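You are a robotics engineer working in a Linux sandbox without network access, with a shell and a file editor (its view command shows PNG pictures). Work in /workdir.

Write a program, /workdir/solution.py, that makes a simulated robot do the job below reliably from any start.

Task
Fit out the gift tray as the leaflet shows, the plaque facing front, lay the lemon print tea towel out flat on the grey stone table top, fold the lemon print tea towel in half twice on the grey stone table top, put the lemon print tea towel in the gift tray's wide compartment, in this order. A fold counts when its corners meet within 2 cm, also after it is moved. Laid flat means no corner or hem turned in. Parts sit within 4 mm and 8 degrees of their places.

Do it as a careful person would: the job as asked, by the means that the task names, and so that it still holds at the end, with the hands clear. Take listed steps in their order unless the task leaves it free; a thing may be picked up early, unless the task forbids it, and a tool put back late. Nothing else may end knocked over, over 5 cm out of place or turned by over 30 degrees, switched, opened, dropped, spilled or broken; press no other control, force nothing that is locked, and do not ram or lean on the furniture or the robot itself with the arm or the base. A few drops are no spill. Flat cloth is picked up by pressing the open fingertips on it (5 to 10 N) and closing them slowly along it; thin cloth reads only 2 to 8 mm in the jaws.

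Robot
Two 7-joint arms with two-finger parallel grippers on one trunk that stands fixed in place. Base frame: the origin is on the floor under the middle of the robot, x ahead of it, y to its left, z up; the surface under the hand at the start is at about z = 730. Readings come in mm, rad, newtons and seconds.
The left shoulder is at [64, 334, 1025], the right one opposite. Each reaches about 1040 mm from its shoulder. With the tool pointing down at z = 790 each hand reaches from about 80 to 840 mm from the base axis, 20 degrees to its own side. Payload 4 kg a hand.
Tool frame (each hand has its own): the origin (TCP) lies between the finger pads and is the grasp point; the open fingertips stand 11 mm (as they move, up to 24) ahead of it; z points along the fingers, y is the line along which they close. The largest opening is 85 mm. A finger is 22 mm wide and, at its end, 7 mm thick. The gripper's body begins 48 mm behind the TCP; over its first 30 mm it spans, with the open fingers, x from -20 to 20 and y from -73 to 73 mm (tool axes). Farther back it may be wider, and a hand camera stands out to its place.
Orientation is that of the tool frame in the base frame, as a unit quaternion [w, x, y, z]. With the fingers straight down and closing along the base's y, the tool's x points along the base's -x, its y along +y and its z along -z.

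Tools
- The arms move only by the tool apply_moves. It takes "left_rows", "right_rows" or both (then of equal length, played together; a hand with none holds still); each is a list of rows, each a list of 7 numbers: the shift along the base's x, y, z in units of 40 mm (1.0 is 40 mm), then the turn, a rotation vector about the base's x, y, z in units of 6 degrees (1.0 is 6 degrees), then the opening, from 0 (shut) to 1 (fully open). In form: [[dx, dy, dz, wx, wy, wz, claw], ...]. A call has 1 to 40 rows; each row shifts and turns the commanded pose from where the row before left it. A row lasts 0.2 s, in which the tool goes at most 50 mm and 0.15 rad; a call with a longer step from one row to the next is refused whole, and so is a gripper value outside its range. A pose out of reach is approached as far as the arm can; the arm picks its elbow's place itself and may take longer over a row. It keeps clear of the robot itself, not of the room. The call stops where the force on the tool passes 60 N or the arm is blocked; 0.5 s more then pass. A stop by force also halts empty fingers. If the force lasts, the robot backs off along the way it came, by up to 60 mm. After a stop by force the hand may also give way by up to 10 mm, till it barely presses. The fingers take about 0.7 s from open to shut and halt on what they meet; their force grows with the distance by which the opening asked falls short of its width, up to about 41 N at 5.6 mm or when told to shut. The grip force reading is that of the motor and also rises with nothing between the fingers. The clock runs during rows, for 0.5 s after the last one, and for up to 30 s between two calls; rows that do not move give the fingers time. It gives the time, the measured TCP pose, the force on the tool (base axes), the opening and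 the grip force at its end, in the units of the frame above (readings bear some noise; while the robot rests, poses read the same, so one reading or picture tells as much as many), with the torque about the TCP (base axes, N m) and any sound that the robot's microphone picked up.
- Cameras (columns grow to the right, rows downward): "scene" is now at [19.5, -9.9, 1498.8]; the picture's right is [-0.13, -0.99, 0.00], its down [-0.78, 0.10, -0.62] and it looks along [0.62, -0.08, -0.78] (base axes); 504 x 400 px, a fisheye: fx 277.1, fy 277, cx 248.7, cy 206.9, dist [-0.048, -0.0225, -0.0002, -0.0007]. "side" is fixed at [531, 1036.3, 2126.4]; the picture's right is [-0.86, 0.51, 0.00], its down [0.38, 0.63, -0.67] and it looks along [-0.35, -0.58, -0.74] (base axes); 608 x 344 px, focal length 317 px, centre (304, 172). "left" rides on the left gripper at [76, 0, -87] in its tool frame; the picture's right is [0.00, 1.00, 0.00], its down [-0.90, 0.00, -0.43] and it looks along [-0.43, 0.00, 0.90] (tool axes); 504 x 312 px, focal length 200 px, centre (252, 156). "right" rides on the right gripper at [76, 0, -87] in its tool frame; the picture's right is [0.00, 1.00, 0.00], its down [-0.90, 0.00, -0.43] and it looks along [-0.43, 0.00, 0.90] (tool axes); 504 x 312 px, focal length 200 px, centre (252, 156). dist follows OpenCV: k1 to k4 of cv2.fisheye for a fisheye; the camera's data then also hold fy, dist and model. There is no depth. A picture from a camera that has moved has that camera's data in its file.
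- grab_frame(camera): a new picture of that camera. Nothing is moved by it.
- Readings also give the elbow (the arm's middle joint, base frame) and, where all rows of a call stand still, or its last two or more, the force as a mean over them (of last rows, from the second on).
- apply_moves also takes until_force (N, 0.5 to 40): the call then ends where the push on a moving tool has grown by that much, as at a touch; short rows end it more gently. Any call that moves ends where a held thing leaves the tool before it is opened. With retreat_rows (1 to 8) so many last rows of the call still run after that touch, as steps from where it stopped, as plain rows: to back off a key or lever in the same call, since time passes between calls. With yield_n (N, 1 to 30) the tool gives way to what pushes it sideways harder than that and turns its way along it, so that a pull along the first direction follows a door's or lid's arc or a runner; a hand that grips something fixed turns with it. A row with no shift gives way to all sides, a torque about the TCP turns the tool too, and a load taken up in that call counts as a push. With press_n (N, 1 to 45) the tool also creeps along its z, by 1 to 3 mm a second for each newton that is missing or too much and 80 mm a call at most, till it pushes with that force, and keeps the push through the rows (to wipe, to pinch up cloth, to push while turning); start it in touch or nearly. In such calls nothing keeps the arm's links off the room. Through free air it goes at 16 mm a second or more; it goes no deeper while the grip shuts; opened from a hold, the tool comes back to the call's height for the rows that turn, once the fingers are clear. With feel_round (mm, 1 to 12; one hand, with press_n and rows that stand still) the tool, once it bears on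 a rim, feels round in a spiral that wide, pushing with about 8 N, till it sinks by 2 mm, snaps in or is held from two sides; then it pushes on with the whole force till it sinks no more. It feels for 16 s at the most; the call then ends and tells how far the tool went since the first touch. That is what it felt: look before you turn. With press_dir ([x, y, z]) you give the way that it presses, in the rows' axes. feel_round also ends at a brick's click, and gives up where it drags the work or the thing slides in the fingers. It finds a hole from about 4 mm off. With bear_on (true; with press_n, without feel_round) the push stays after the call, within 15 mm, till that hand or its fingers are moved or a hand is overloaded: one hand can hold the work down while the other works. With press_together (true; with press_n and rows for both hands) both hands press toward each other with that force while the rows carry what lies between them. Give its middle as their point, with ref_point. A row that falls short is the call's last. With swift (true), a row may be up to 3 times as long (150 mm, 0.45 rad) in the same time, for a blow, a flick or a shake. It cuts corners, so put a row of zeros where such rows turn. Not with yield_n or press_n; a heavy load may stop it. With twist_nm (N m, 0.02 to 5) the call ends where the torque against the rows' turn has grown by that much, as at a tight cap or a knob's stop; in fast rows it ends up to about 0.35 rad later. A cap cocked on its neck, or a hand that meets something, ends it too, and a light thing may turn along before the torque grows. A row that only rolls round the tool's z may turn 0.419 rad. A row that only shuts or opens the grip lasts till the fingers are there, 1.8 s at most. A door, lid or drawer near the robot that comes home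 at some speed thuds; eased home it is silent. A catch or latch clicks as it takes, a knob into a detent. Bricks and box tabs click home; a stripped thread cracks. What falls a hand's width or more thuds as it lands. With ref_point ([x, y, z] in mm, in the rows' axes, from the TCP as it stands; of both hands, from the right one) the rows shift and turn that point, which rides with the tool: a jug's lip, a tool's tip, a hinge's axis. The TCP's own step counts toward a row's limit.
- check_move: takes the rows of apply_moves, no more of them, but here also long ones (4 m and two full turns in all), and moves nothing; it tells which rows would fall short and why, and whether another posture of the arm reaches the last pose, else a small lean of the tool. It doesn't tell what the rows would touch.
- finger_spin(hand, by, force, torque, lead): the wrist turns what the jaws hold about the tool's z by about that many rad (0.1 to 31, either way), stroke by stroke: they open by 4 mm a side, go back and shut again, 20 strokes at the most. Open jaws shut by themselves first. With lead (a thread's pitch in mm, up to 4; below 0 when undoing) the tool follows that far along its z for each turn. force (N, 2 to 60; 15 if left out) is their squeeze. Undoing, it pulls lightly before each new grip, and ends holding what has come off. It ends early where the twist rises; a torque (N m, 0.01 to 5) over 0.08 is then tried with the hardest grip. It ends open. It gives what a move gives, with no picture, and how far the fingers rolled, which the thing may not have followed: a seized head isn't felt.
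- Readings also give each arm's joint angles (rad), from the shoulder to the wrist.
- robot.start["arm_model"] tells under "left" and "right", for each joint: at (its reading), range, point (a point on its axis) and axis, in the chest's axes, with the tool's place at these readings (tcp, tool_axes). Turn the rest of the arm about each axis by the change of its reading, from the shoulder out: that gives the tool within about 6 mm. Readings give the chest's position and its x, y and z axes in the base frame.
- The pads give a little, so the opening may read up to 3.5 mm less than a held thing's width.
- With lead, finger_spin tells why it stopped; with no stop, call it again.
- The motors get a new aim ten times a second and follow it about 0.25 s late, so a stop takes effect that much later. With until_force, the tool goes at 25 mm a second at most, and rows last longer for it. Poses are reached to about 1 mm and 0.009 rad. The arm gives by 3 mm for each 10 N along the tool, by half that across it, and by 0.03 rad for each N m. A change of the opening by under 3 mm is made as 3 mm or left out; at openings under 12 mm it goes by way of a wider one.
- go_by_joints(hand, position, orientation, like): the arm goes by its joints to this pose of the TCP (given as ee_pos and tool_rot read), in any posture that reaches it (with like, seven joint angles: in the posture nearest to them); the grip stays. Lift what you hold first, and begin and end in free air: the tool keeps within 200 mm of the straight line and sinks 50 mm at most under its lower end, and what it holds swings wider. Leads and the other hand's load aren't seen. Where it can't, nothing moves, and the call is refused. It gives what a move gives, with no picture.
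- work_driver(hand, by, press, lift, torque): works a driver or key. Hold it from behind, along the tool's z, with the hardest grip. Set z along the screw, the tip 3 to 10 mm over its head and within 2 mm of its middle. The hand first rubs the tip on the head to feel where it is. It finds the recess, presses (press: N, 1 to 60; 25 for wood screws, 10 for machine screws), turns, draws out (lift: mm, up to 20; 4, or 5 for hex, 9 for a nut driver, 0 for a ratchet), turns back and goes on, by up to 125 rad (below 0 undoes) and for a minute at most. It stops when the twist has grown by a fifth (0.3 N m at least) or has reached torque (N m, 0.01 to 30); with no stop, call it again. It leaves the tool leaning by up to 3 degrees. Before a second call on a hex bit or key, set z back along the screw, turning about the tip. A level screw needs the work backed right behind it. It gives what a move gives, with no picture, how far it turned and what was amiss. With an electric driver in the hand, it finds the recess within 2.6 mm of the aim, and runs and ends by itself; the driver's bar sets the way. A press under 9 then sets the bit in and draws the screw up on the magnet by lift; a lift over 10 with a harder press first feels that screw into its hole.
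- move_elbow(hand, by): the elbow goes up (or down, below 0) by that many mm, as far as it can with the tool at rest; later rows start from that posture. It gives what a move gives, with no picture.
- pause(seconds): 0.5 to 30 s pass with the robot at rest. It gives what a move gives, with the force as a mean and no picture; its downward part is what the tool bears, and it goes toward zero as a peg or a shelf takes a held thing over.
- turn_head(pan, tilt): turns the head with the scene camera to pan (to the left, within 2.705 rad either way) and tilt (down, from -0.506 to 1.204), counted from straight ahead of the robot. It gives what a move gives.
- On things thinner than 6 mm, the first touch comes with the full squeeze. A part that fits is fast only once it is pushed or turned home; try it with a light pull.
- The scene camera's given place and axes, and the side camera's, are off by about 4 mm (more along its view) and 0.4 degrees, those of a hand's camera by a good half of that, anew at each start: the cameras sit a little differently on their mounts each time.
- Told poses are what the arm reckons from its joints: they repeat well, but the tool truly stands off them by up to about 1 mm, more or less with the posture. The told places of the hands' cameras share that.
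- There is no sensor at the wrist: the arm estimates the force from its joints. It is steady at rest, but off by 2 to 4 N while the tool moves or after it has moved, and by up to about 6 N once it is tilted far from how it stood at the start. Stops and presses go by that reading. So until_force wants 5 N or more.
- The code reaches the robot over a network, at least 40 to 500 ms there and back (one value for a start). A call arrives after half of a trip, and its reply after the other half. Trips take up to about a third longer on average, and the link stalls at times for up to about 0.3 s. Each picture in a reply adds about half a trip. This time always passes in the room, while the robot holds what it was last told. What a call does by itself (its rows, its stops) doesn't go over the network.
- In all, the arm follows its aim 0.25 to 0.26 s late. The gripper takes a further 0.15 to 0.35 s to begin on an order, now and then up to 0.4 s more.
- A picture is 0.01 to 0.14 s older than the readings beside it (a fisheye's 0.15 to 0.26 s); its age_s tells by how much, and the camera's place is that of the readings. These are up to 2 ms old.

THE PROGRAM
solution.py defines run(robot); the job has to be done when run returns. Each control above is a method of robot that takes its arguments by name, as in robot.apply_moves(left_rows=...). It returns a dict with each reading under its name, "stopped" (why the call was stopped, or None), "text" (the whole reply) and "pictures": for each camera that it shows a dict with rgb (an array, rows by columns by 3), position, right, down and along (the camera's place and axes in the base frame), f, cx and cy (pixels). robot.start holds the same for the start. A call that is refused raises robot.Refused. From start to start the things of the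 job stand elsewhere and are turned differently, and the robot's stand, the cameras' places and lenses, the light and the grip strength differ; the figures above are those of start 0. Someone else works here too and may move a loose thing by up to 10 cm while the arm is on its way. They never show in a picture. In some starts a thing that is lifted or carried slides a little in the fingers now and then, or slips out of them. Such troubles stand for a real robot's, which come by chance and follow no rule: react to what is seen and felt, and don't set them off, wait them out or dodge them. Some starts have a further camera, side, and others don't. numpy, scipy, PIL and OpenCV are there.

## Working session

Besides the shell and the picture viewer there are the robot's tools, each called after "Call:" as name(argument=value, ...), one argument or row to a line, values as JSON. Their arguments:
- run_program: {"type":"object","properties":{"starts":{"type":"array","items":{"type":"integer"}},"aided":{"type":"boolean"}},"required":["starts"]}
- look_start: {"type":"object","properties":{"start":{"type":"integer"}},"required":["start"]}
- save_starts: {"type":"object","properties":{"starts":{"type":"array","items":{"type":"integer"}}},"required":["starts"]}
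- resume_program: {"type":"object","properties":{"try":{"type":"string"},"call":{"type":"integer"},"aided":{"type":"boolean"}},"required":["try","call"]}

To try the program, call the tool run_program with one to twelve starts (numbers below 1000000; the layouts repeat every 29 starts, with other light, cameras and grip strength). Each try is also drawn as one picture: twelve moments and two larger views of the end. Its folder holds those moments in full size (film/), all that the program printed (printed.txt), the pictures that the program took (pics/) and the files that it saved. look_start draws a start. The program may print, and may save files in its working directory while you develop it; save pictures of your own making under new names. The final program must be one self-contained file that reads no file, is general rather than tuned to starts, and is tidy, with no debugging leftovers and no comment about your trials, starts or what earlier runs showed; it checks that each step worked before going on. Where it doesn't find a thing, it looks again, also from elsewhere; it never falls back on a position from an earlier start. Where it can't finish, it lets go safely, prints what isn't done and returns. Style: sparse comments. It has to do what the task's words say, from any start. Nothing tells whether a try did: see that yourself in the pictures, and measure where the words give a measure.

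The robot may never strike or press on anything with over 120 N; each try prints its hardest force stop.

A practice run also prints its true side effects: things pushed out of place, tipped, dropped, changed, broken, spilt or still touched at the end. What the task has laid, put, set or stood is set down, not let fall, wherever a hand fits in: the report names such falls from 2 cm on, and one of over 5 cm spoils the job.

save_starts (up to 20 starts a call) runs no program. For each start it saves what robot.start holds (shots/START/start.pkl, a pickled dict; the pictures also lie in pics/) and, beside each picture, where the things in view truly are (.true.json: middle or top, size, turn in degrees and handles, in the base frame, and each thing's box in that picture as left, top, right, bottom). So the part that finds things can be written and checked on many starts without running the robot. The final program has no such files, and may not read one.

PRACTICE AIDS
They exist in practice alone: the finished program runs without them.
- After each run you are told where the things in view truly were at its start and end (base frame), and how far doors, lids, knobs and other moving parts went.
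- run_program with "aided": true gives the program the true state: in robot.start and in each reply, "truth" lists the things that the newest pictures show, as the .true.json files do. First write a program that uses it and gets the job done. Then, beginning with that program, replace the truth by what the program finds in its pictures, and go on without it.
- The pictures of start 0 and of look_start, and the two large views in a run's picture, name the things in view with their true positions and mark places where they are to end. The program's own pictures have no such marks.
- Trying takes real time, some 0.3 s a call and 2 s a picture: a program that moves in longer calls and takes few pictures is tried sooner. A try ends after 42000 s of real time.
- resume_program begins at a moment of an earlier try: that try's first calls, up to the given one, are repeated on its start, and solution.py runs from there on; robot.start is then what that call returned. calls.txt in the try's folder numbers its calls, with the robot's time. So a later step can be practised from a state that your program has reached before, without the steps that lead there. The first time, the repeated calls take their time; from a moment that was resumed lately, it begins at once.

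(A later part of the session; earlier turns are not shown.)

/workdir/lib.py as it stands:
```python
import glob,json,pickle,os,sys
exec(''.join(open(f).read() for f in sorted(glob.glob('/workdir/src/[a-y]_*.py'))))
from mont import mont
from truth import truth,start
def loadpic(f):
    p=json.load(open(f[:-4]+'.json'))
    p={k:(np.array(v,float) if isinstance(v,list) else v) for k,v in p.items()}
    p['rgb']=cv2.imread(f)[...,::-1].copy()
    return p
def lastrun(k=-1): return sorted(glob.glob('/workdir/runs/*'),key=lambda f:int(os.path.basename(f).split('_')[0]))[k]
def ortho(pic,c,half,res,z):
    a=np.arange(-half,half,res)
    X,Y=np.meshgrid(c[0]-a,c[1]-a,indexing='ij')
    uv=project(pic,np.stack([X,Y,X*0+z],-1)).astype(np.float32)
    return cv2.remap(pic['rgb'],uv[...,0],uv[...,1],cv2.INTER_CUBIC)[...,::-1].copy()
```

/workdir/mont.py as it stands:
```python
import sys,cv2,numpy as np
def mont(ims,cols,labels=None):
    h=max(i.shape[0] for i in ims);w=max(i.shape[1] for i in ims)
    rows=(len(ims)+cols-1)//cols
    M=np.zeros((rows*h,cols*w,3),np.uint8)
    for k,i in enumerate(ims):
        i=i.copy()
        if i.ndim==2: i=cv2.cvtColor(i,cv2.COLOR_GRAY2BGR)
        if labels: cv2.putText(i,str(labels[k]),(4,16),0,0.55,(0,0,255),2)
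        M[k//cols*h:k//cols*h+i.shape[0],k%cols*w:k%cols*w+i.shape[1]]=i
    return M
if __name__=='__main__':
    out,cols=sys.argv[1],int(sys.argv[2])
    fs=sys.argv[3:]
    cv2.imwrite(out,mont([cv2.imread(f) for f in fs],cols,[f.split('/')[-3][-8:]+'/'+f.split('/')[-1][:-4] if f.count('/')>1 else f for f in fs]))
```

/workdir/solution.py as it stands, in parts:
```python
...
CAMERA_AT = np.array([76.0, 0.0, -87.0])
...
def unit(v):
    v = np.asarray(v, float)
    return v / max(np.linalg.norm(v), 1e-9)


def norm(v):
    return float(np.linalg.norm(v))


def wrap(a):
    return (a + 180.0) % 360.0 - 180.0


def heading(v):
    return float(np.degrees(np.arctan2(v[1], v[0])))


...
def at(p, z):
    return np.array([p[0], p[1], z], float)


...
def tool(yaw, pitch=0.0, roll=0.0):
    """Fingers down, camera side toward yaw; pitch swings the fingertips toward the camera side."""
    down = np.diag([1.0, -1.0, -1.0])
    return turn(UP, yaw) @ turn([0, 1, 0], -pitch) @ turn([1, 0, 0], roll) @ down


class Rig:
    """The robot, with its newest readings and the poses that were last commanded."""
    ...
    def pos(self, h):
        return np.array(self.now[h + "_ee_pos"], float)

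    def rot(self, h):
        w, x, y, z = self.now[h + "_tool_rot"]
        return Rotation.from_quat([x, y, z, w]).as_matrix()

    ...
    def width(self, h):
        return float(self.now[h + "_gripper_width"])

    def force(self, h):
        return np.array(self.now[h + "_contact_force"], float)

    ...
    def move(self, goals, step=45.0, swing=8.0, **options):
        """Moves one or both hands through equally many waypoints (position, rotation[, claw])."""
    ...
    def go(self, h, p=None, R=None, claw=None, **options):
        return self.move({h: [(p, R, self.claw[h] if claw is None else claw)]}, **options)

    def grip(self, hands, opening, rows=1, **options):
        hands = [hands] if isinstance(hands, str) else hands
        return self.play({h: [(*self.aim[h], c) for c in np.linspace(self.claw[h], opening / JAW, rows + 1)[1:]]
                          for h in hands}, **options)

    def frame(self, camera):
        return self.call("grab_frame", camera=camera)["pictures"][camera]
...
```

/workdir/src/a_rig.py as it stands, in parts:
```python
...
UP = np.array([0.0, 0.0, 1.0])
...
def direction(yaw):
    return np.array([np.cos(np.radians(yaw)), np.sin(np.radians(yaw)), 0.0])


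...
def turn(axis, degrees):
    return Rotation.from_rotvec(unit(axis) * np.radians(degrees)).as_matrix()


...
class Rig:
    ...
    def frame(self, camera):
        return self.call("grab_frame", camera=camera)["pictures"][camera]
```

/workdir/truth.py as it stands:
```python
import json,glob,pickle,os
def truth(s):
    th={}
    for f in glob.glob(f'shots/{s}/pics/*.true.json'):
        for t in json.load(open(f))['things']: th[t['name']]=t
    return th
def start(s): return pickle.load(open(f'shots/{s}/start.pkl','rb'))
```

View /workdir/v/a.png

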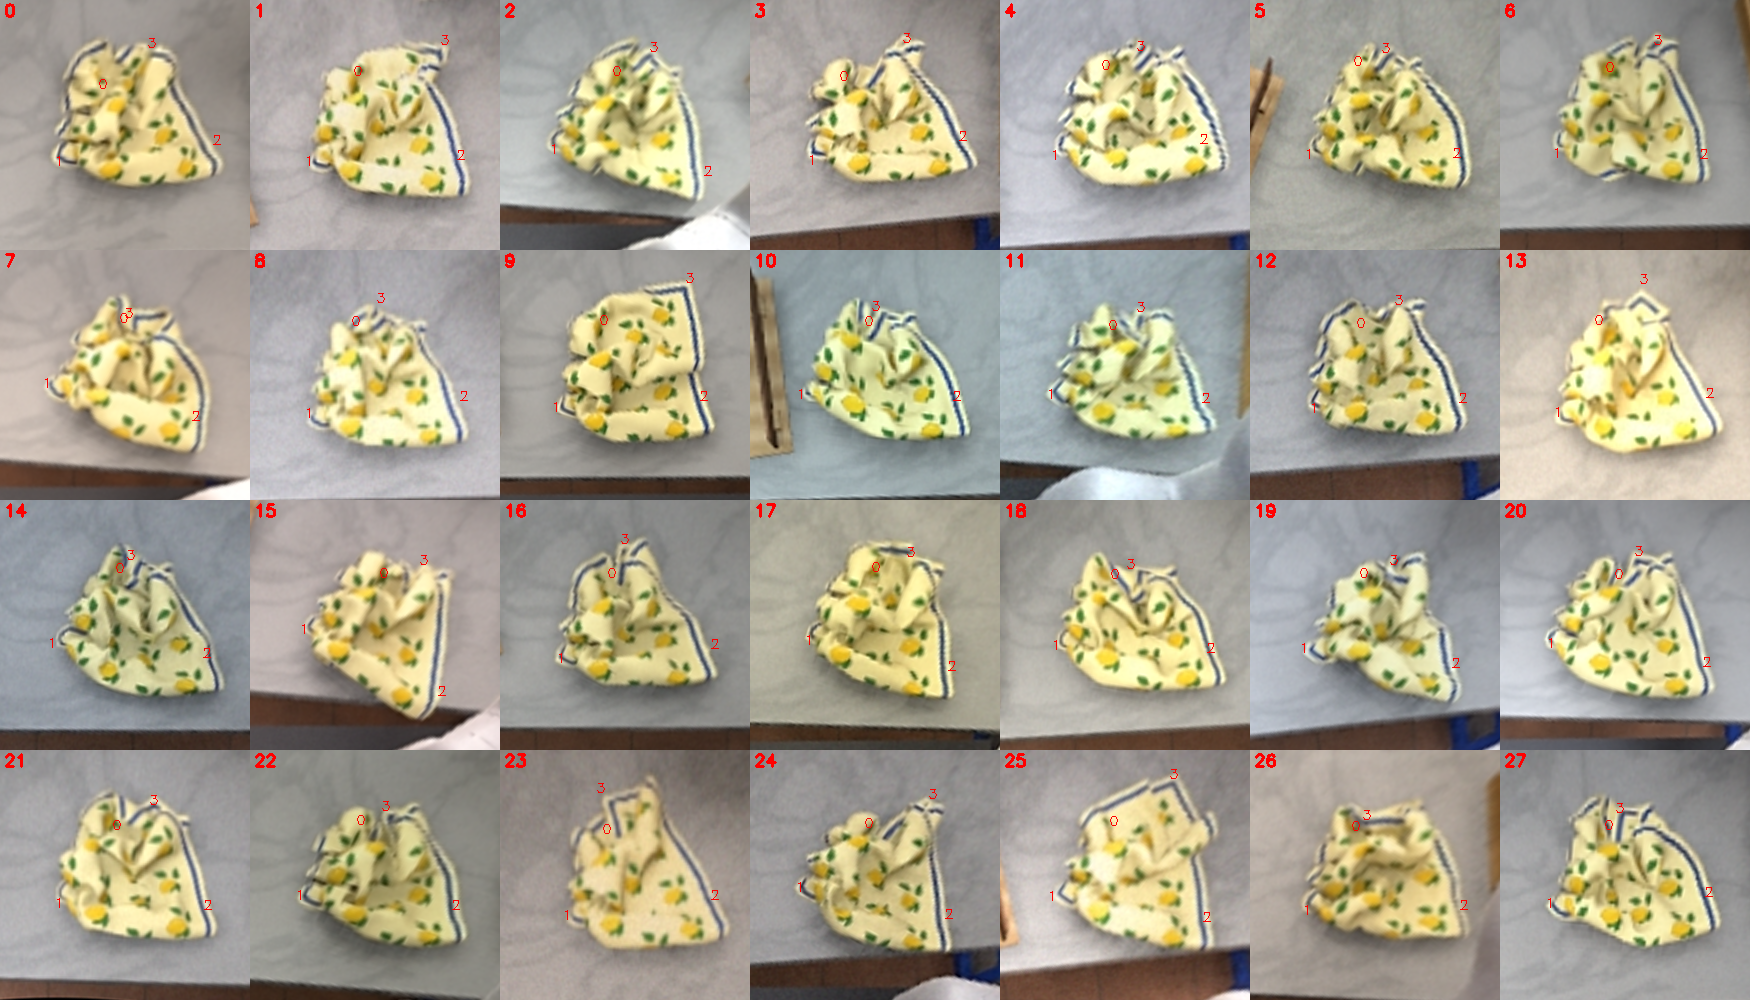

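```bash
cd /workdir; cat > exp_head.py <<'E'
import time
SH={'left':np.array([60,330,1025.]),'right':np.array([60,-330,1025.])}
def tw(g):
    for t in g.now['truth']:
        if 'towel' in t['name']: return t
def cor(g): return np.array(tw(g)['own_corners'])
T0=time.time()
def say(g,m):
    odd=[l[:150] for l in g.reply['text'].split('\n') if 'short' in l or 'stopped' in l]
    print('%s t=%.0f real=%.0f'%(m,g.now['time'],time.time()-T0),odd or '',cor(g).astype(int).tolist(),tw(g)['lies_open'],g.width('left'),g.width('right'))
def az(h,p): return heading(np.array(p)-SH[h])
def lean(h,p,yaw=None,least=0,lim=690):
    yaw=az(h,p) if yaw is None else yaw
    for pitch in range(least,90,2):
        R=tool(yaw,pitch)
        if norm(np.array(p)-310*R[:,2]-SH[h])<lim: break
    return R
def flip(g,h):
    p=g.pos(h); a=az(h,p); d=wrap(heading(g.rot(h)[:,0])-a)
    g.move({h:[(None,tool(a+d*t)) for t in (0.66,0.33,0)]})
def tipz(R): return 730+24*-R[2,2]+11*abs(R[2,0])
def pinch(g,jobs,opening=30):
    g.move({h:[(at(p,800),R,opening/85),(at(p,tipz(R)+5),R)] for h,(p,R) in jobs.items()})
    for h,(p,R) in jobs.items():
        g.go(h,at(p,tipz(R)-12),until_force=6)
        g.grip(h,0,rows=3,press_n=7)
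def top(g,h,c,z=1150):
    R=tool(az(h,c),25.4); g.go(h,at(c,z)-R@CAMERA_AT,R); return g.frame(h)
E
cat src/[a-y]_*.py exp_head.py > solution.py; cat >> solution.py <<'E'
def run(robot):
    g=Rig(robot); g.reply=robot.start
    tab=[t for t in g.now['truth'] if 'table' in t['name']][0]['top']; yc=tab[1]-10
    flip(g,'right'); flip(g,'left'); say(g,'flip')
    c=cor(g); d=unit(at(np.array(tw(g)['centre'])-c[3],0)); p=c[3]+d*20
    pinch(g,{'right':(p,lean('right',at(p,755)))}); say(g,'pinched')
    P=[480,yc+170,1260]
    g.move({'right':[(at(p,850),None),([480,yc+50,1050],tool(20,40)),(P,tool(40,70))]},step=40); say(g,'hang'); g.frame('scene')
    g.move({'right':[([470,yc+130,1180],tool(40,60)),([440,yc-100,950],tool(20,40))]},step=25); say(g,'laid tip'); g.frame('scene')
    top(g,'left',cor(g)[1],1000)
    c=cor(g); d=unit(at(g.pos('right')-c[1],0)); p=c[1]+d*20
    pinch(g,{'left':(p,lean('left',at(p,755)))}); say(g,'pinched L')
    g.move({'left':[(at(p,850),None),([560,yc+225,1030],tool(-45,30))],'right':[(None,None),([560,yc-225,1030],tool(45,30))]},step=30); say(g,'stretch'); g.frame('scene')
    print(g.force('left'),g.force('right'))
    g.move({'left':[([540,yc+225,960],None),([320,yc+225,800],None)],'right':[([540,yc-225,960],None),([320,yc-225,800],None)]},step=25); say(g,'drape'); g.frame('scene')
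E
```

```text
(no output)
```

Call:
run_program(
  starts=[9,13,23],
  aided=true,
)

```text
start 9: the program ran to its end; ended at 48 s after 18 calls; force stops 0; side effects: none; picture: runs/005_start9/film.png
truly, at the start (base frame, mm): wooden gift tray middle [415.0, -481.0, 748.0], turned -166.0 degrees; tray divider middle [395.0, 186.0, 761.0], turned -83.0 degrees; blue gift cup middle [342.0, 221.0, 764.0], turned 178.0 degrees; yellow gift cup middle [337.0, 317.0, 764.0], turned -11.0 degrees; green gift cup middle [413.0, 383.0, 749.0], turned -165.0 degrees; citrus candle middle [456.0, 274.0, 764.0], turned 80.0 degrees; gift plaque middle [504.0, 290.0, 768.0], turned -83.0 degrees; lemon print tea towel middle [351.0, -58.0, 746.0], its own corners [[438.0, -23.0, 731.0], [299.0, 53.0, 731.0], [316.0, -184.0, 731.0], [505.0, -161.0, 732.0]], 36% lying open; grey stone table top top [592.0, -65.0, 730.0], turned 90.0 degrees; gift tray's wide compartment top [459.0, -471.0, 736.0], turned -166.0 degrees; cup board middle [387.0, 246.0, 740.0], turned -83.0 degrees
truly, at the end (base frame, mm): wooden gift tray middle [415.0, -481.0, 748.0], turned -166.0 degrees; tray divider middle [395.0, 186.0, 761.0], turned -83.0 degrees; blue gift cup middle [342.0, 221.0, 764.0], turned 178.0 degrees; yellow gift cup middle [337.0, 317.0, 764.0], turned -11.0 degrees; green gift cup middle [413.0, 383.0, 749.0], turned -165.0 degrees; citrus candle middle [456.0, 274.0, 764.0], turned 80.0 degrees; gift plaque middle [504.0, 290.0, 768.0], turned -83.0 degrees; lemon print tea towel middle [354.0, -56.0, 745.0], its own corners [[440.0, -22.0, 731.0], [308.0, 51.0, 751.0], [311.0, -181.0, 731.0], [507.0, -171.0, 731.0]], 36% lying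 open; grey stone table top top [592.0, -65.0, 730.0], turned 90.0 degrees; gift tray's wide compartment top [459.0, -471.0, 736.0], turned -166.0 degrees; cup board middle [387.0, 246.0, 740.0], turned -83.0 degrees; gift tray leaflet middle [852.0, -407.0, 863.0], turned -93.0 degrees
flip t=10 real=19  [[438, -23, 731], [299, 53, 731], [316, -184, 731], [505, -161, 732]] 0.36 85.1 85.1
pinched t=21 real=66  [[438, -23, 731], [299, 53, 731], [316, -184, 731], [506, -156, 731]] 0.36 85.1 0.0
hang t=22 real=72 ['stopped in row 3 (right hand): the held thing left the tool; the commanded pose is now the measured one'] [[438, -23, 731], [299, 53, 731], [316, -184, 731], [507, -171, 731]] 0.36 85.1 0.0
laid tip t=31 real=84  [[438, -23, 731], [299, 53, 731], [316, -184, 731], [507, -171, 731]] 0.36 85.1 0.0
pinched L t=40 real=122  [[440, -22, 731], [310, 57, 737], [311, -181, 731], [507, -171, 731]] 0.36 0.0 0.0
stretch t=42 real=128 ['stopped in row 3 (left hand): the held thing left the tool; the commanded pose is now the measured one'] [[440, -22, 731], [308, 51, 751], [311, -181, 731], [507, -171, 731]] 0.36 0.0 0.0
[ 1.4 -1.3 -0.5] [1.2 0.2 3. ]
drape t=47 real=140 ['right hand out of reach, approached as far as the arm can: row 17 (row 17: joint 4 at its end (1 is at the shoulder); short by 14.0 mm and 0.0 rad)', 'stopped in row 17 (right hand): the arm was blocked (upper arm on something outside); the commanded pose is now the measured one'] [[440, -22, 731], [308, 51, 751], [311, -181, 731], [507, -171, 731]] 0.36 0.0 0.0

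start 13: the program ran to its end; ended at 50 s after 18 calls; force stops 0; side effects: gt towel is still touched; picture: runs/005_start13/film.png
truly, at the start (base frame, mm): wooden gift tray middle [502.0, -428.0, 748.0], turned -92.0 degrees; tray divider middle [396.0, 250.0, 761.0], turned -75.0 degrees; blue gift cup middle [295.0, 284.0, 764.0], turned 10.0 degrees; yellow gift cup middle [371.0, 389.0, 764.0], turned -102.0 degrees; green gift cup middle [296.0, 357.0, 764.0], turned -63.0 degrees; citrus candle middle [424.0, 314.0, 764.0], turned -107.0 degrees; gift plaque middle [491.0, 367.0, 768.0], turned -75.0 degrees; lemon print tea towel middle [461.0, -44.0, 749.0], its own corners [[548.0, -1.0, 731.0], [401.0, 64.0, 731.0], [432.0, -179.0, 731.0], [614.0, -73.0, 731.0]], 32% lying open; grey stone table top top [632.0, -22.0, 730.0], turned 95.0 degrees; gift tray's wide compartment top [504.0, -382.0, 736.0], turned -92.0 degrees; cup board middle [380.0, 308.0, 740.0], turned -75.0 degrees; gift tray leaflet middle [890.0, -357.0, 863.0], turned -90.0 degrees
truly, at the end (base frame, mm): wooden gift tray middle [502.0, -428.0, 748.0], turned -92.0 degrees; tray divider middle [396.0, 250.0, 761.0], turned -75.0 degrees; blue gift cup middle [295.0, 284.0, 764.0], turned 10.0 degrees; yellow gift cup middle [371.0, 389.0, 764.0], turned -102.0 degrees; green gift cup middle [296.0, 357.0, 764.0], turned -63.0 degrees; citrus candle middle [424.0, 314.0, 764.0], turned -107.0 degrees; gift plaque middle [491.0, 367.0, 768.0], turned -75.0 degrees; lemon print tea towel middle [486.0, 149.0, 780.0], its own corners [[613.0, 209.0, 731.0], [415.0, 192.0, 819.0], [535.0, 169.0, 731.0], [638.0, 137.0, 731.0]], 23% lying open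; grey stone table top top [632.0, -22.0, 730.0], turned 95.0 degrees; gift tray's wide compartment top [504.0, -382.0, 736.0], turned -92.0 degrees; cup board middle [380.0, 308.0, 740.0], turned -75.0 degrees
flip t=10 real=15  [[548, -1, 731], [401, 64, 731], [432, -179, 731], [614, -73, 731]] 0.32 85.2 85.2
pinched t=20 real=61  [[548, -1, 731], [401, 64, 731], [432, -179, 731], [617, -74, 731]] 0.32 85.2 1.2
hang t=22 real=74 ['stopped in row 7 (right hand): the held thing left the tool; the commanded pose is now the measured one'] [[547, 4, 731], [401, 64, 731], [432, -179, 731], [559, -42, 748]] 0.35 85.2 0.0
laid tip t=28 real=86  [[547, 4, 731], [401, 64, 731], [432, -179, 731], [559, -42, 748]] 0.35 85.2 0.0
pinched L t=40 real=164  [[547, 4, 731], [400, 56, 731], [431, -179, 731], [559, -42, 748]] 0.34 4.1 0.0
stretch t=44 real=190  [[634, 256, 806], [574, 192, 989], [574, 155, 803], [647, 115, 731]] 0.12 4.1 0.0
[ 1.1  0.7 -1.6] [ 1.5 -1.6  1.7]
drape t=50 real=231 ['left hand out of reach, approached as far as the arm can: row 11 (row 11: joint 4 at its end (1 is at the shoulder); short by 10.0 mm and 0.0 rad)', 'stopped in row 11 (right hand): the arm was blocked (upper arm on something outside); the commanded pose is now the measured one'] [[613, 209, 731], [415, 192, 819], [535, 169, 731], [638, 137, 731]] 0.23 4.1 0.0

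start 23: the program ran to its end; ended at 43 s after 18 calls; force stops 0; side effects: gt towel is still touched; picture: runs/005_start23/film.png
truly, at the start (base frame, mm): wooden gift tray middle [583.0, -475.0, 748.0], turned -81.0 degrees; tray divider middle [402.0, 209.0, 761.0], turned -90.0 degrees; blue gift cup middle [350.0, 274.0, 764.0], turned -90.0 degrees; yellow gift cup middle [434.0, 337.0, 764.0], turned 115.0 degrees; green gift cup middle [273.0, 337.0, 764.0], turned -67.0 degrees; citrus candle middle [290.0, 257.0, 764.0], turned 101.0 degrees; gift plaque middle [524.0, 297.0, 768.0], turned -90.0 degrees; lemon print tea towel middle [499.0, -72.0, 747.0], its own corners [[572.0, -42.0, 731.0], [434.0, 22.0, 731.0], [466.0, -215.0, 731.0], [638.0, -32.0, 731.0]], 34% lying open; grey stone table top top [640.0, -45.0, 730.0], turned 95.0 degrees; gift tray's wide compartment top [576.0, -429.0, 736.0], turned -81.0 degrees; cup board middle [402.0, 269.0, 740.0], turned -90.0 degrees
truly, at the end (base frame, mm): wooden gift tray middle [583.0, -475.0, 748.0], turned -81.0 degrees; tray divider middle [402.0, 209.0, 761.0], turned -90.0 degrees; blue gift cup middle [350.0, 274.0, 764.0], turned -90.0 degrees; yellow gift cup middle [434.0, 337.0, 764.0], turned 115.0 degrees; green gift cup middle [273.0, 337.0, 764.0], turned -67.0 degrees; citrus candle middle [290.0, 257.0, 764.0], turned 101.0 degrees; gift plaque middle [524.0, 297.0, 768.0], turned -90.0 degrees; lemon print tea towel middle [513.0, 119.0, 760.0], its own corners [[514.0, -29.0, 731.0], [619.0, 124.0, 772.0], [399.0, 227.0, 784.0], [518.0, 43.0, 734.0]], 27% lying open; grey stone table top top [640.0, -45.0, 730.0], turned 95.0 degrees; gift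 tray's wide compartment top [576.0, -429.0, 736.0], turned -81.0 degrees; cup board middle [402.0, 269.0, 740.0], turned -90.0 degrees; post board middle [553.0, 288.0, 464.0], turned -85.0 degrees
flip t=10 real=16  [[572, -42, 731], [434, 22, 731], [466, -215, 731], [638, -32, 731]] 0.34 85.1 85.1
pinched t=16 real=41  [[572, -42, 731], [434, 22, 731], [466, -215, 731], [636, -30, 732]] 0.33 85.1 2.0
hang t=20 real=66  [[548, 59, 983], [533, 97, 731], [422, 169, 808], [507, 144, 1253]] 0.14 85.1 2.0
laid tip t=25 real=94  [[414, -143, 731], [545, 98, 731], [462, 183, 739], [471, -140, 932]] 0.37 85.1 2.0
pinched L t=36 real=179  [[414, -143, 731], [546, 97, 730], [460, 178, 732], [472, -144, 935]] 0.35 2.0 2.0
stretch t=39 real=197 ['stopped in row 10 (right hand): the held thing left the tool; the commanded pose is now the measured one'] [[515, -27, 731], [665, 111, 752], [521, 184, 871], [525, 44, 734]] 0.23 2.0 0.0
[-0.8 -0.9 -0.3] [ 0.9  0.4 -0.2]
drape t=42 real=221 ['right hand out of reach, approached as far as the arm can: row 11 (row 11: joint 4 at its end (1 is at the shoulder); short by 17.0 mm and 0.0 rad)'] [[514, -29, 731], [619, 124, 773], [399, 227, 784], [518, 43, 734]] 0.27 2.0 0.0
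```

```bash
cd /workdir; for d in $(ls -d runs/* | tail -3); do cut -c1-300 $d/printed.txt | head -3; done;  python3 mont.py v/a.png 5 $(for d in $(ls -d runs/* | tail -3); do ls $d/pics/*.png | grep -v /000_; done)
```

```text
flip t=10 real=15  [[548, -1, 731], [401, 64, 731], [432, -179, 731], [614, -73, 731]] 0.32 85.2 85.2
pinched t=20 real=61  [[548, -1, 731], [401, 64, 731], [432, -179, 731], [617, -74, 731]] 0.32 85.2 1.2
hang t=22 real=74 ['stopped in row 7 (right hand): the held thing left the tool; the commanded pose is now the measured one'] [[547, 4, 731], [401, 64, 731], [432, -179, 731], [559, -42, 748]] 0.35 85.2 0.0
flip t=10 real=16  [[572, -42, 731], [434, 22, 731], [466, -215, 731], [638, -32, 731]] 0.34 85.1 85.1
pinched t=16 real=41  [[572, -42, 731], [434, 22, 731], [466, -215, 731], [636, -30, 732]] 0.33 85.1 2.0
hang t=20 real=66  [[548, 59, 983], [533, 97, 731], [422, 169, 808], [507, 144, 1253]] 0.14 85.1 2.0
flip t=10 real=19  [[438, -23, 731], [299, 53, 731], [316, -184, 731], [505, -161, 732]] 0.36 85.1 85.1
pinched t=21 real=66  [[438, -23, 731], [299, 53, 731], [316, -184, 731], [506, -156, 731]] 0.36 85.1 0.0
hang t=22 real=72 ['stopped in row 3 (right hand): the held thing left the tool; the commanded pose is now the measured one'] [[438, -23, 731], [299, 53, 731], [316, -184, 731], [507, -171, 731]] 0.36 85.1 0.0
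```

View /workdir/v/a.png

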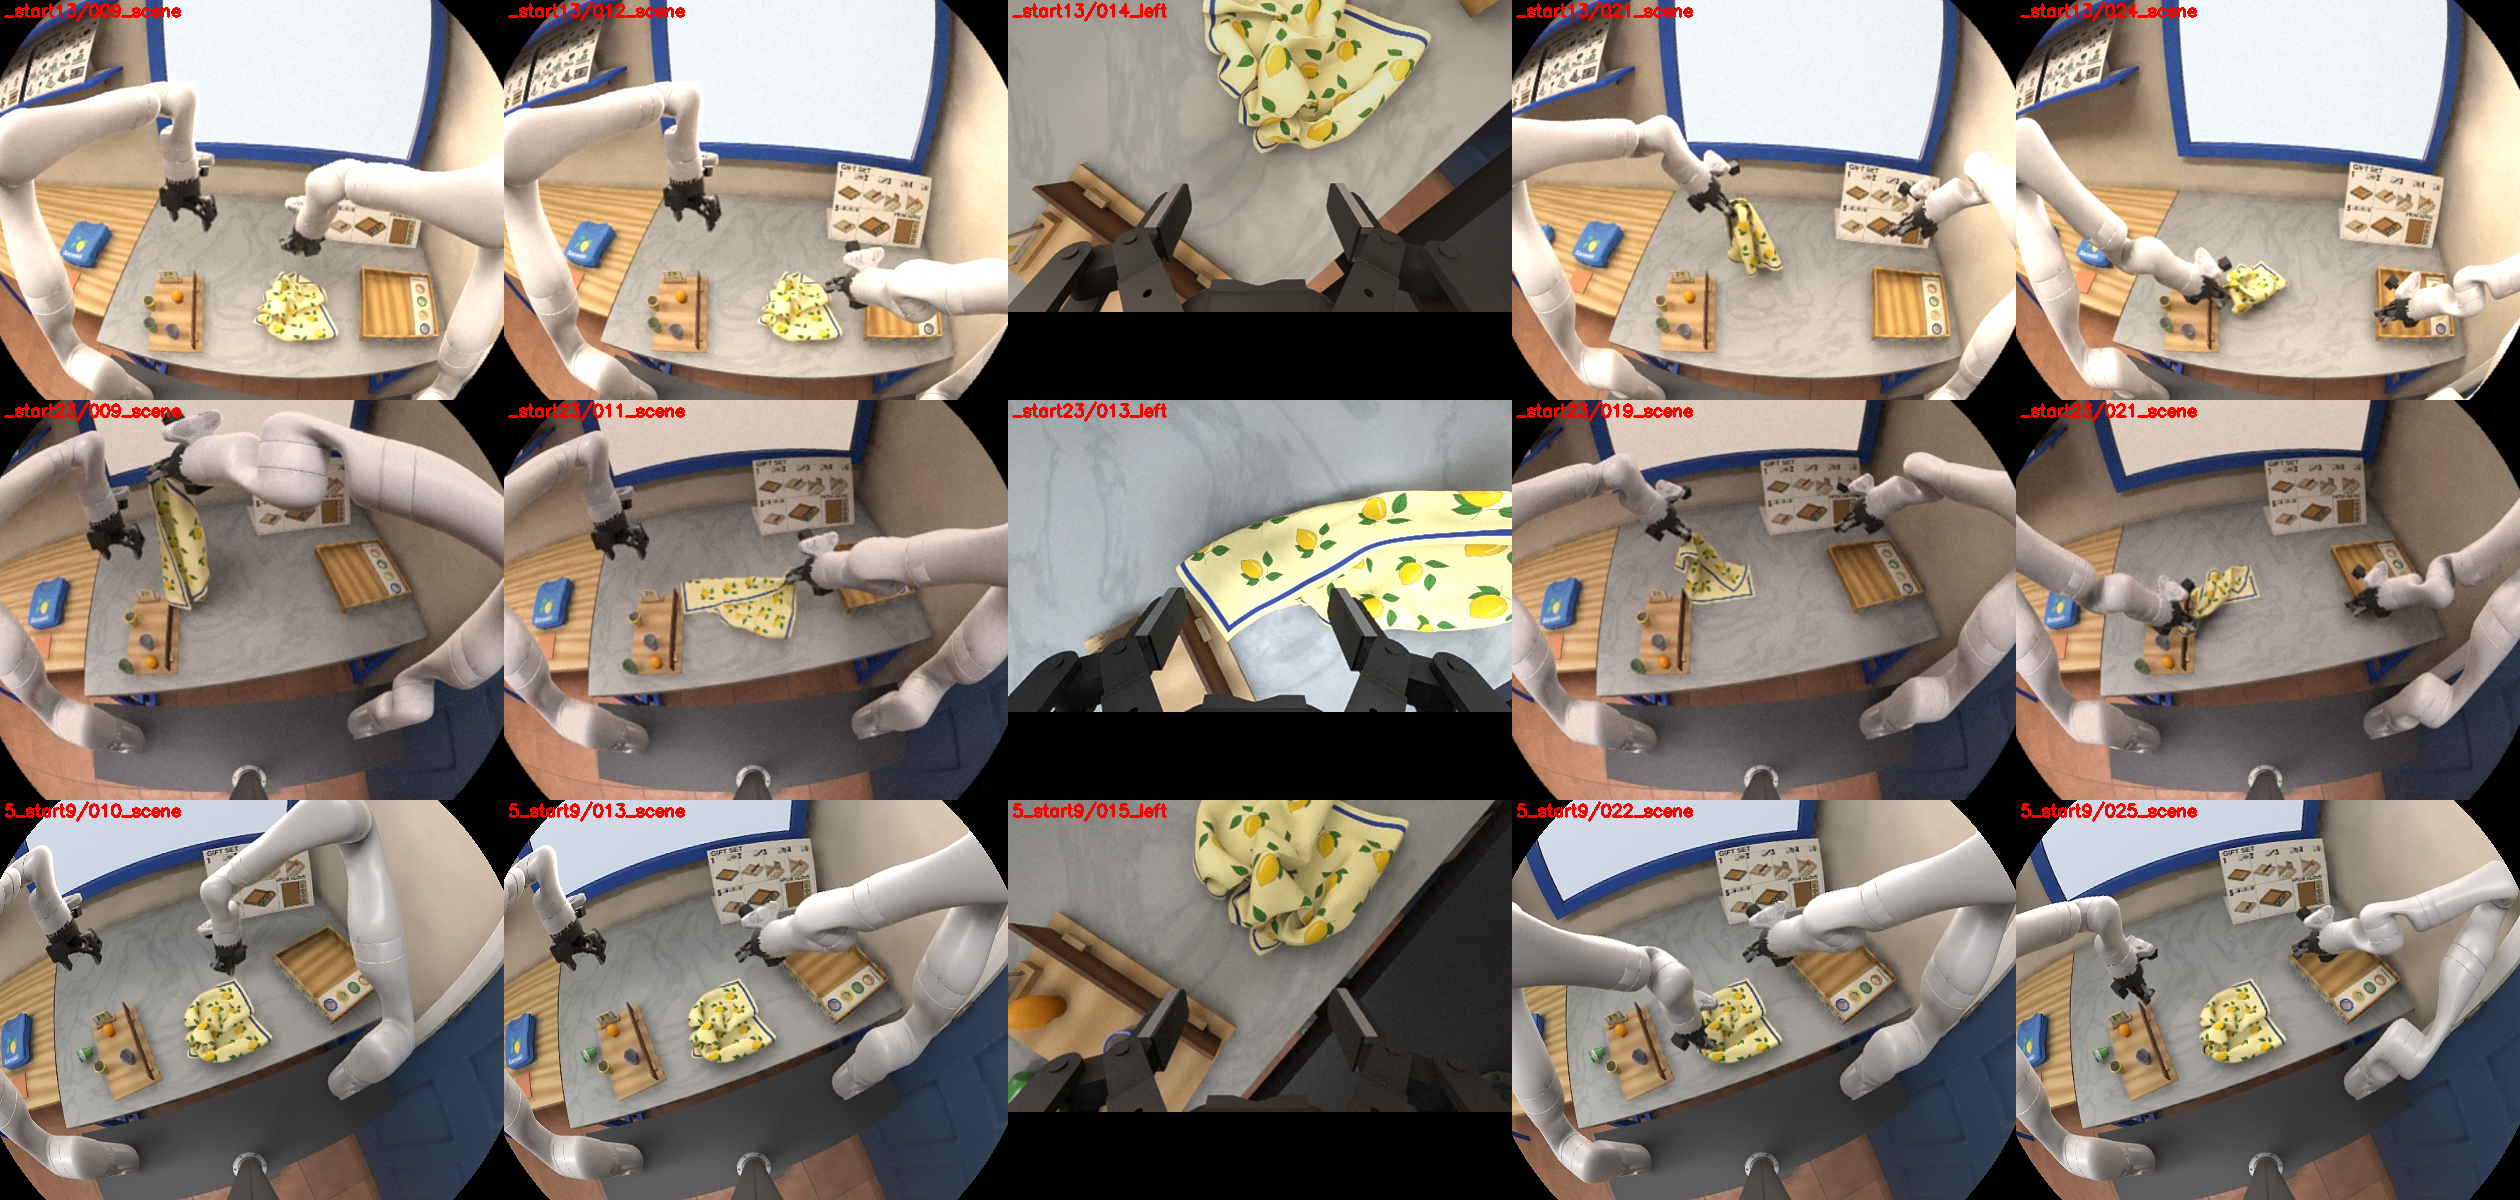

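```bash
cd /workdir; python3 - <<'E'
from lib import *
def loc(o,yaw,p): return (turn(UP,-yaw)@(at(p,0)-at(o,0)))[:2]
A={}
for s in range(29):
    t=truth(s); T=t['grey stone table top']; yaw=T['yaw']-90; o=at(T['top'],0)-390*direction(yaw)
    A.setdefault('edge',[]).append([*o[:2],yaw])
    for n in ['wooden gift tray','cup board','gift tray leaflet','lemon print tea towel']:
        if n in t: A.setdefault(n,[]).append([*loc(o,yaw,t[n]['centre']),wrap(t[n].get('yaw',0)-yaw+90)])
    def ext(n,sg):
        q=t[n];c=[loc(o,yaw,at(q['centre'],0)+turn(UP,q['yaw'])@[a*q['size'][0]/2,b*q['size'][1]/2,0])[1] for a in(-1,1) for b in(-1,1)]
        return max(c) if sg>0 else min(c)
    A.setdefault('corridor',[]).append([ext('wooden gift tray',1),ext('cup board',-1),ext('cup board',-1)-ext('wooden gift tray',1)])
    B=t['cup board']
    for n in t:
        if n.endswith('cup') or 'candle' in n or 'plaque' in n or 'divider' in n:
            k=('lying ' if t[n]['tilt']>5 else '')+n.split()[-1]
            A.setdefault(k,[]).append([*loc(B['centre'],B['yaw'],t[n]['centre']),wrap(t[n]['yaw']-B['yaw']),t[n]['tilt'],t[n]['centre'][2]])
    c=[t[n]['centre'] for n in t if n.endswith('cup') or 'candle' in n]
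    A.setdefault('mind',[]).append([min(norm(np.subtract(a,b)[:2]) for i,a in enumerate(c) for b in c[:i])])
for k,v in A.items():
    v=np.array(v);print(k,len(v),v.min(0).round(),v.max(0).round())
ims=[]
for s in (8,23,13,6):
    t=truth(s); T=t['grey stone table top']
    im=ortho(start(s)['pictures']['scene'],T['top'],850,2.5,730); ims.append(im)
cv2.imwrite('v/a.png',mont(ims[:3],3))
E
```

```text
edge 29 [ 190. -464.   -5.] [273. -34.   7.]
wooden gift tray 29 [ 157. -434. -107.] [ 296. -383.   88.]
cup board 29 [161. 311. -22.] [220. 373.  22.]
lemon print tea towel 29 [110. -57.  83.] [247.  82.  95.]
corridor 29 [-291.  191.  412.] [-191.  278.  532.]
divider 29 [ 59.  -1.   0.   0. 761.] [ 61.   1.   0.   0. 761.]
cup 70 [ -85. -164. -176.    0.  756.] [ 19.  81. 177.   0. 764.]
lying cup 17 [-136. -146. -129.   78.  749.] [-120.   71.   92.   79.  749.]
candle 27 [ -84. -137. -169.    0.  764.] [ 22.  85. 174.   0. 764.]
plaque 29 [-30. 121.   0.   0. 768.] [-26. 123.   0.   0. 768.]
mind 29 [60.] [126.]
gift tray leaflet 17 [ 550. -356.  -13.] [ 663. -228.   15.]
lying candle 2 [-123.   79.  -97.   84.  748.] [-117.  120.  -72.   94.  749.]
```

View /workdir/v/a.png

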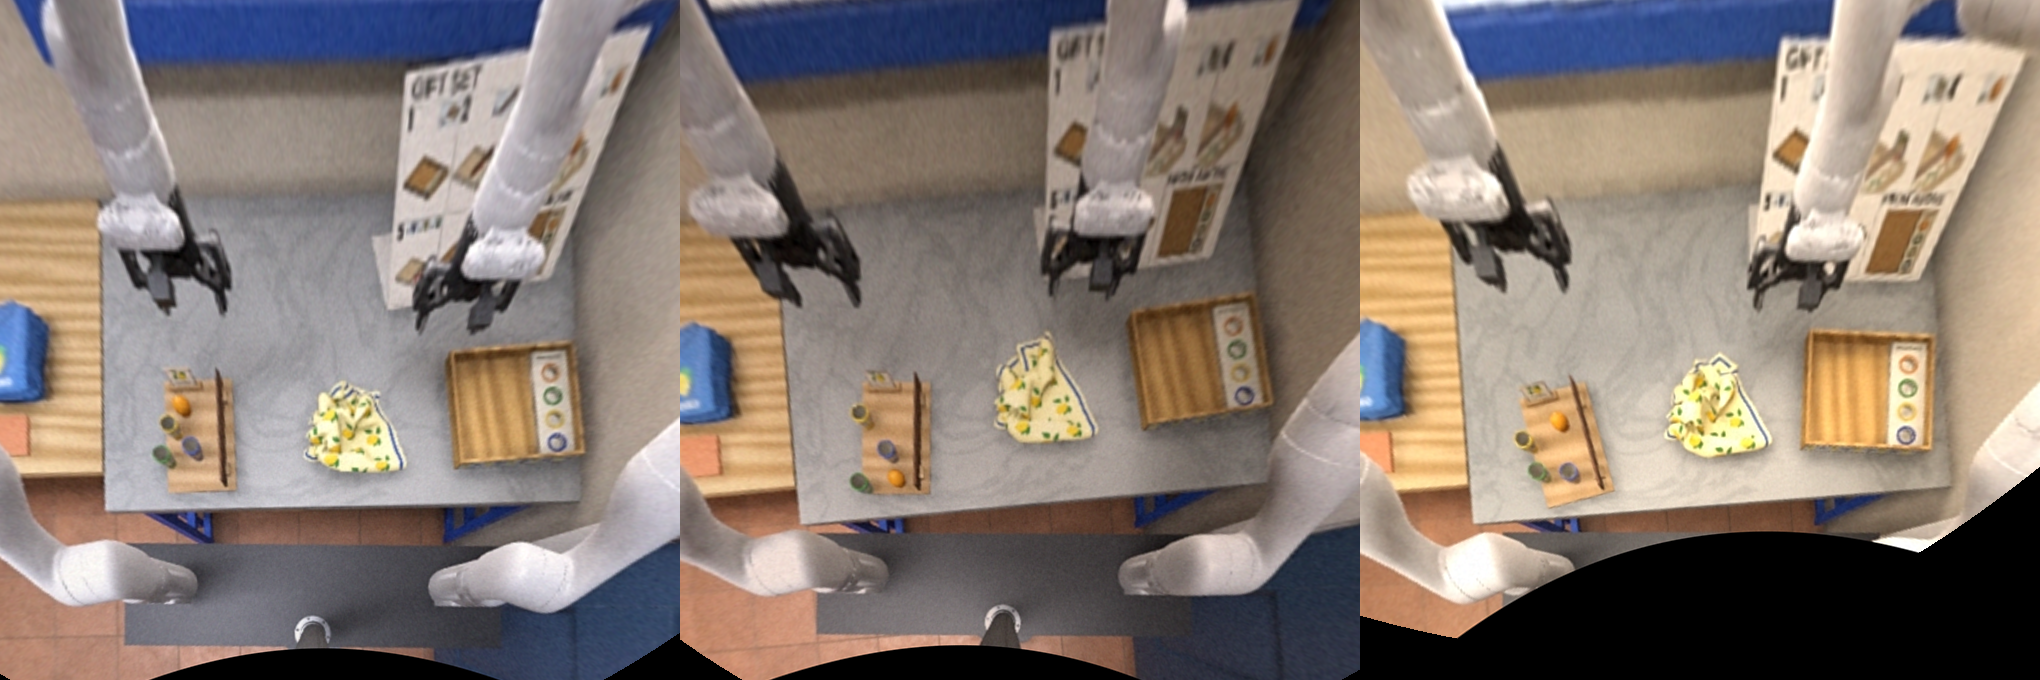

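```bash
cd /workdir; cat > exp_head.py <<'E'
import time,pickle
SH={'left':np.array([60,330,1025.]),'right':np.array([60,-330,1025.])}
LOG=[]
_call=Rig.call
def call(self,name,**a):
    t=time.time(); r=_call(self,name,**a)
    LOG.append((name,a,{k:v for k,v in r.items() if k!='pictures'},time.time()-t))
    pickle.dump(LOG,open('log.pkl','wb'))
    odd=[l[:170] for l in r['text'].split('\n') if 'short' in l or ('stopped' in l and 'as was asked' not in l)]
    if odd and name!='check_move': print('  !',len(LOG),odd)
    return r
Rig.call=call
def thing(g,n):
    for t in g.now['truth']:
        if n in t['name']: return t
def tw(g): return thing(g,'towel')
def cor(g): return np.array(tw(g)['own_corners'])
T0=time.time()
def say(g,m):
    print('%s c=%d t=%.0f r=%.0f'%(m,len(LOG),g.now['time'],time.time()-T0),cor(g).astype(int).tolist(),tw(g)['lies_open'],g.width('left'),g.width('right'))
def az(h,p): return heading(np.array(p)-SH[h])
def lean(h,p,yaw=None,least=0,lim=700):
    yaw=az(h,p) if yaw is None else yaw
    for pitch in range(least,90,2):
        R=tool(yaw,pitch)
        w=np.array(p)-310*R[:,2]-SH[h]
        if norm(w)<lim and w[2]<300+3*pitch+max(0,(norm(w[:2])-300)*0.3): break
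    return R
def flip(g,hs):
    go={}
    for h in hs:
        p=g.pos(h); a=az(h,p); d=wrap(heading(g.rot(h)[:,0])-a)
        go[h]=[(None,tool(a+d*t)) for t in (0.66,0.33,0)]
    g.move(go)
def tipz(R): return 730+24*-R[2,2]+11*abs(R[2,0])
def near_yaw(h,p,yaw):
    a=az(h,p); return a+wrap(2*(yaw-a))/2
def pinch(g,jobs,opening=50,rows=3,n=7):
    g.move({h:[(at(p,820),R,opening/85),(at(p,tipz(R)+6),R)] for h,(p,R) in jobs.items()})
    for h,(p,R) in jobs.items():
        g.go(h,at(p,tipz(R)-12),until_force=6)
        g.grip(h,0,rows=rows,press_n=n)
def top(g,h,c,z=1150):
    R=tool(az(h,c),25.4); g.go(h,at(c,z)-R@CAMERA_AT,R); return g.frame(h)
def table(g):
    T=thing(g,'table'); yaw=T['yaw']-90; o=at(T['top'],0)-390*direction(yaw)
    return (lambda u,v,z: o+turn(UP,yaw)@[u,v,z]),yaw
E
cat src/[a-y]_*.py exp_head.py > solution.py; cat >> solution.py <<'E'
def hanglay(g,W,h='right'):
    p=g.pos(h)
    way=[at(p,860),W(330,60,1050),W(480,110,1260)]
    g.move({h:[(way[0],None)]+[(q,lean(h,q)) for q in way[1:]]},step=45); say(g,'hang')
    way=[W(440,90,1190),W(200,-30,900),W(70,-100,775),W(50,-110,760)]
    g.move({h:[(q,lean(h,q)) for q in way]},step=35)
    g.grip(h,50); g.go(h,g.pos(h)+[0,0,120]); top(g,h,W(250,0,0),1130); say(g,'laid')
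def run(robot):
    g=Rig(robot); g.reply=robot.start
    W,tyaw=table(g)
    key=int(thing(g,'table')['top'][1])
    if key==-68:
        g.go('right',W(150,-480,1000),tool(90+tyaw),0)
        g.go('right',W(150,-700,1000),until_force=8); print('wall',g.pos('right'),W(150,-590,0),g.force('right'))
        g.go('right',W(150,-300,1000)); g.frame('scene')
        return
    flip(g,['right'])
    c=np.array(tw(g)['corners']); m=np.array(tw(g)['centre']); q=c[np.argmin(c[:,1]+0.5*c[:,0])]
    d=unit(at(m-q,0)); p=q+d*40
    pinch(g,{'right':(p,lean('right',at(p,755)))},55); say(g,'pinched')
    hanglay(g,W)
    c=cor(g); i=np.argmax(c@(W(1,0.3,0)-W(0,0,0)))
    d=unit(at(np.array(tw(g)['centre'])-c[i],0)); p=c[i]+d*30
    along=key in(-101,-22,-362)
    R=lean('right',at(p,755),near_yaw('right',p,heading(d)+(90 if along else 0)))
    if -R[2,2]<0.8: R=lean('right',at(p,755))
    pinch(g,{'right':(p,R)},48); say(g,'pinched %d %s'%(i,along)); g.frame('right')
    hanglay(g,W)
E
```

```text
(no output)
```

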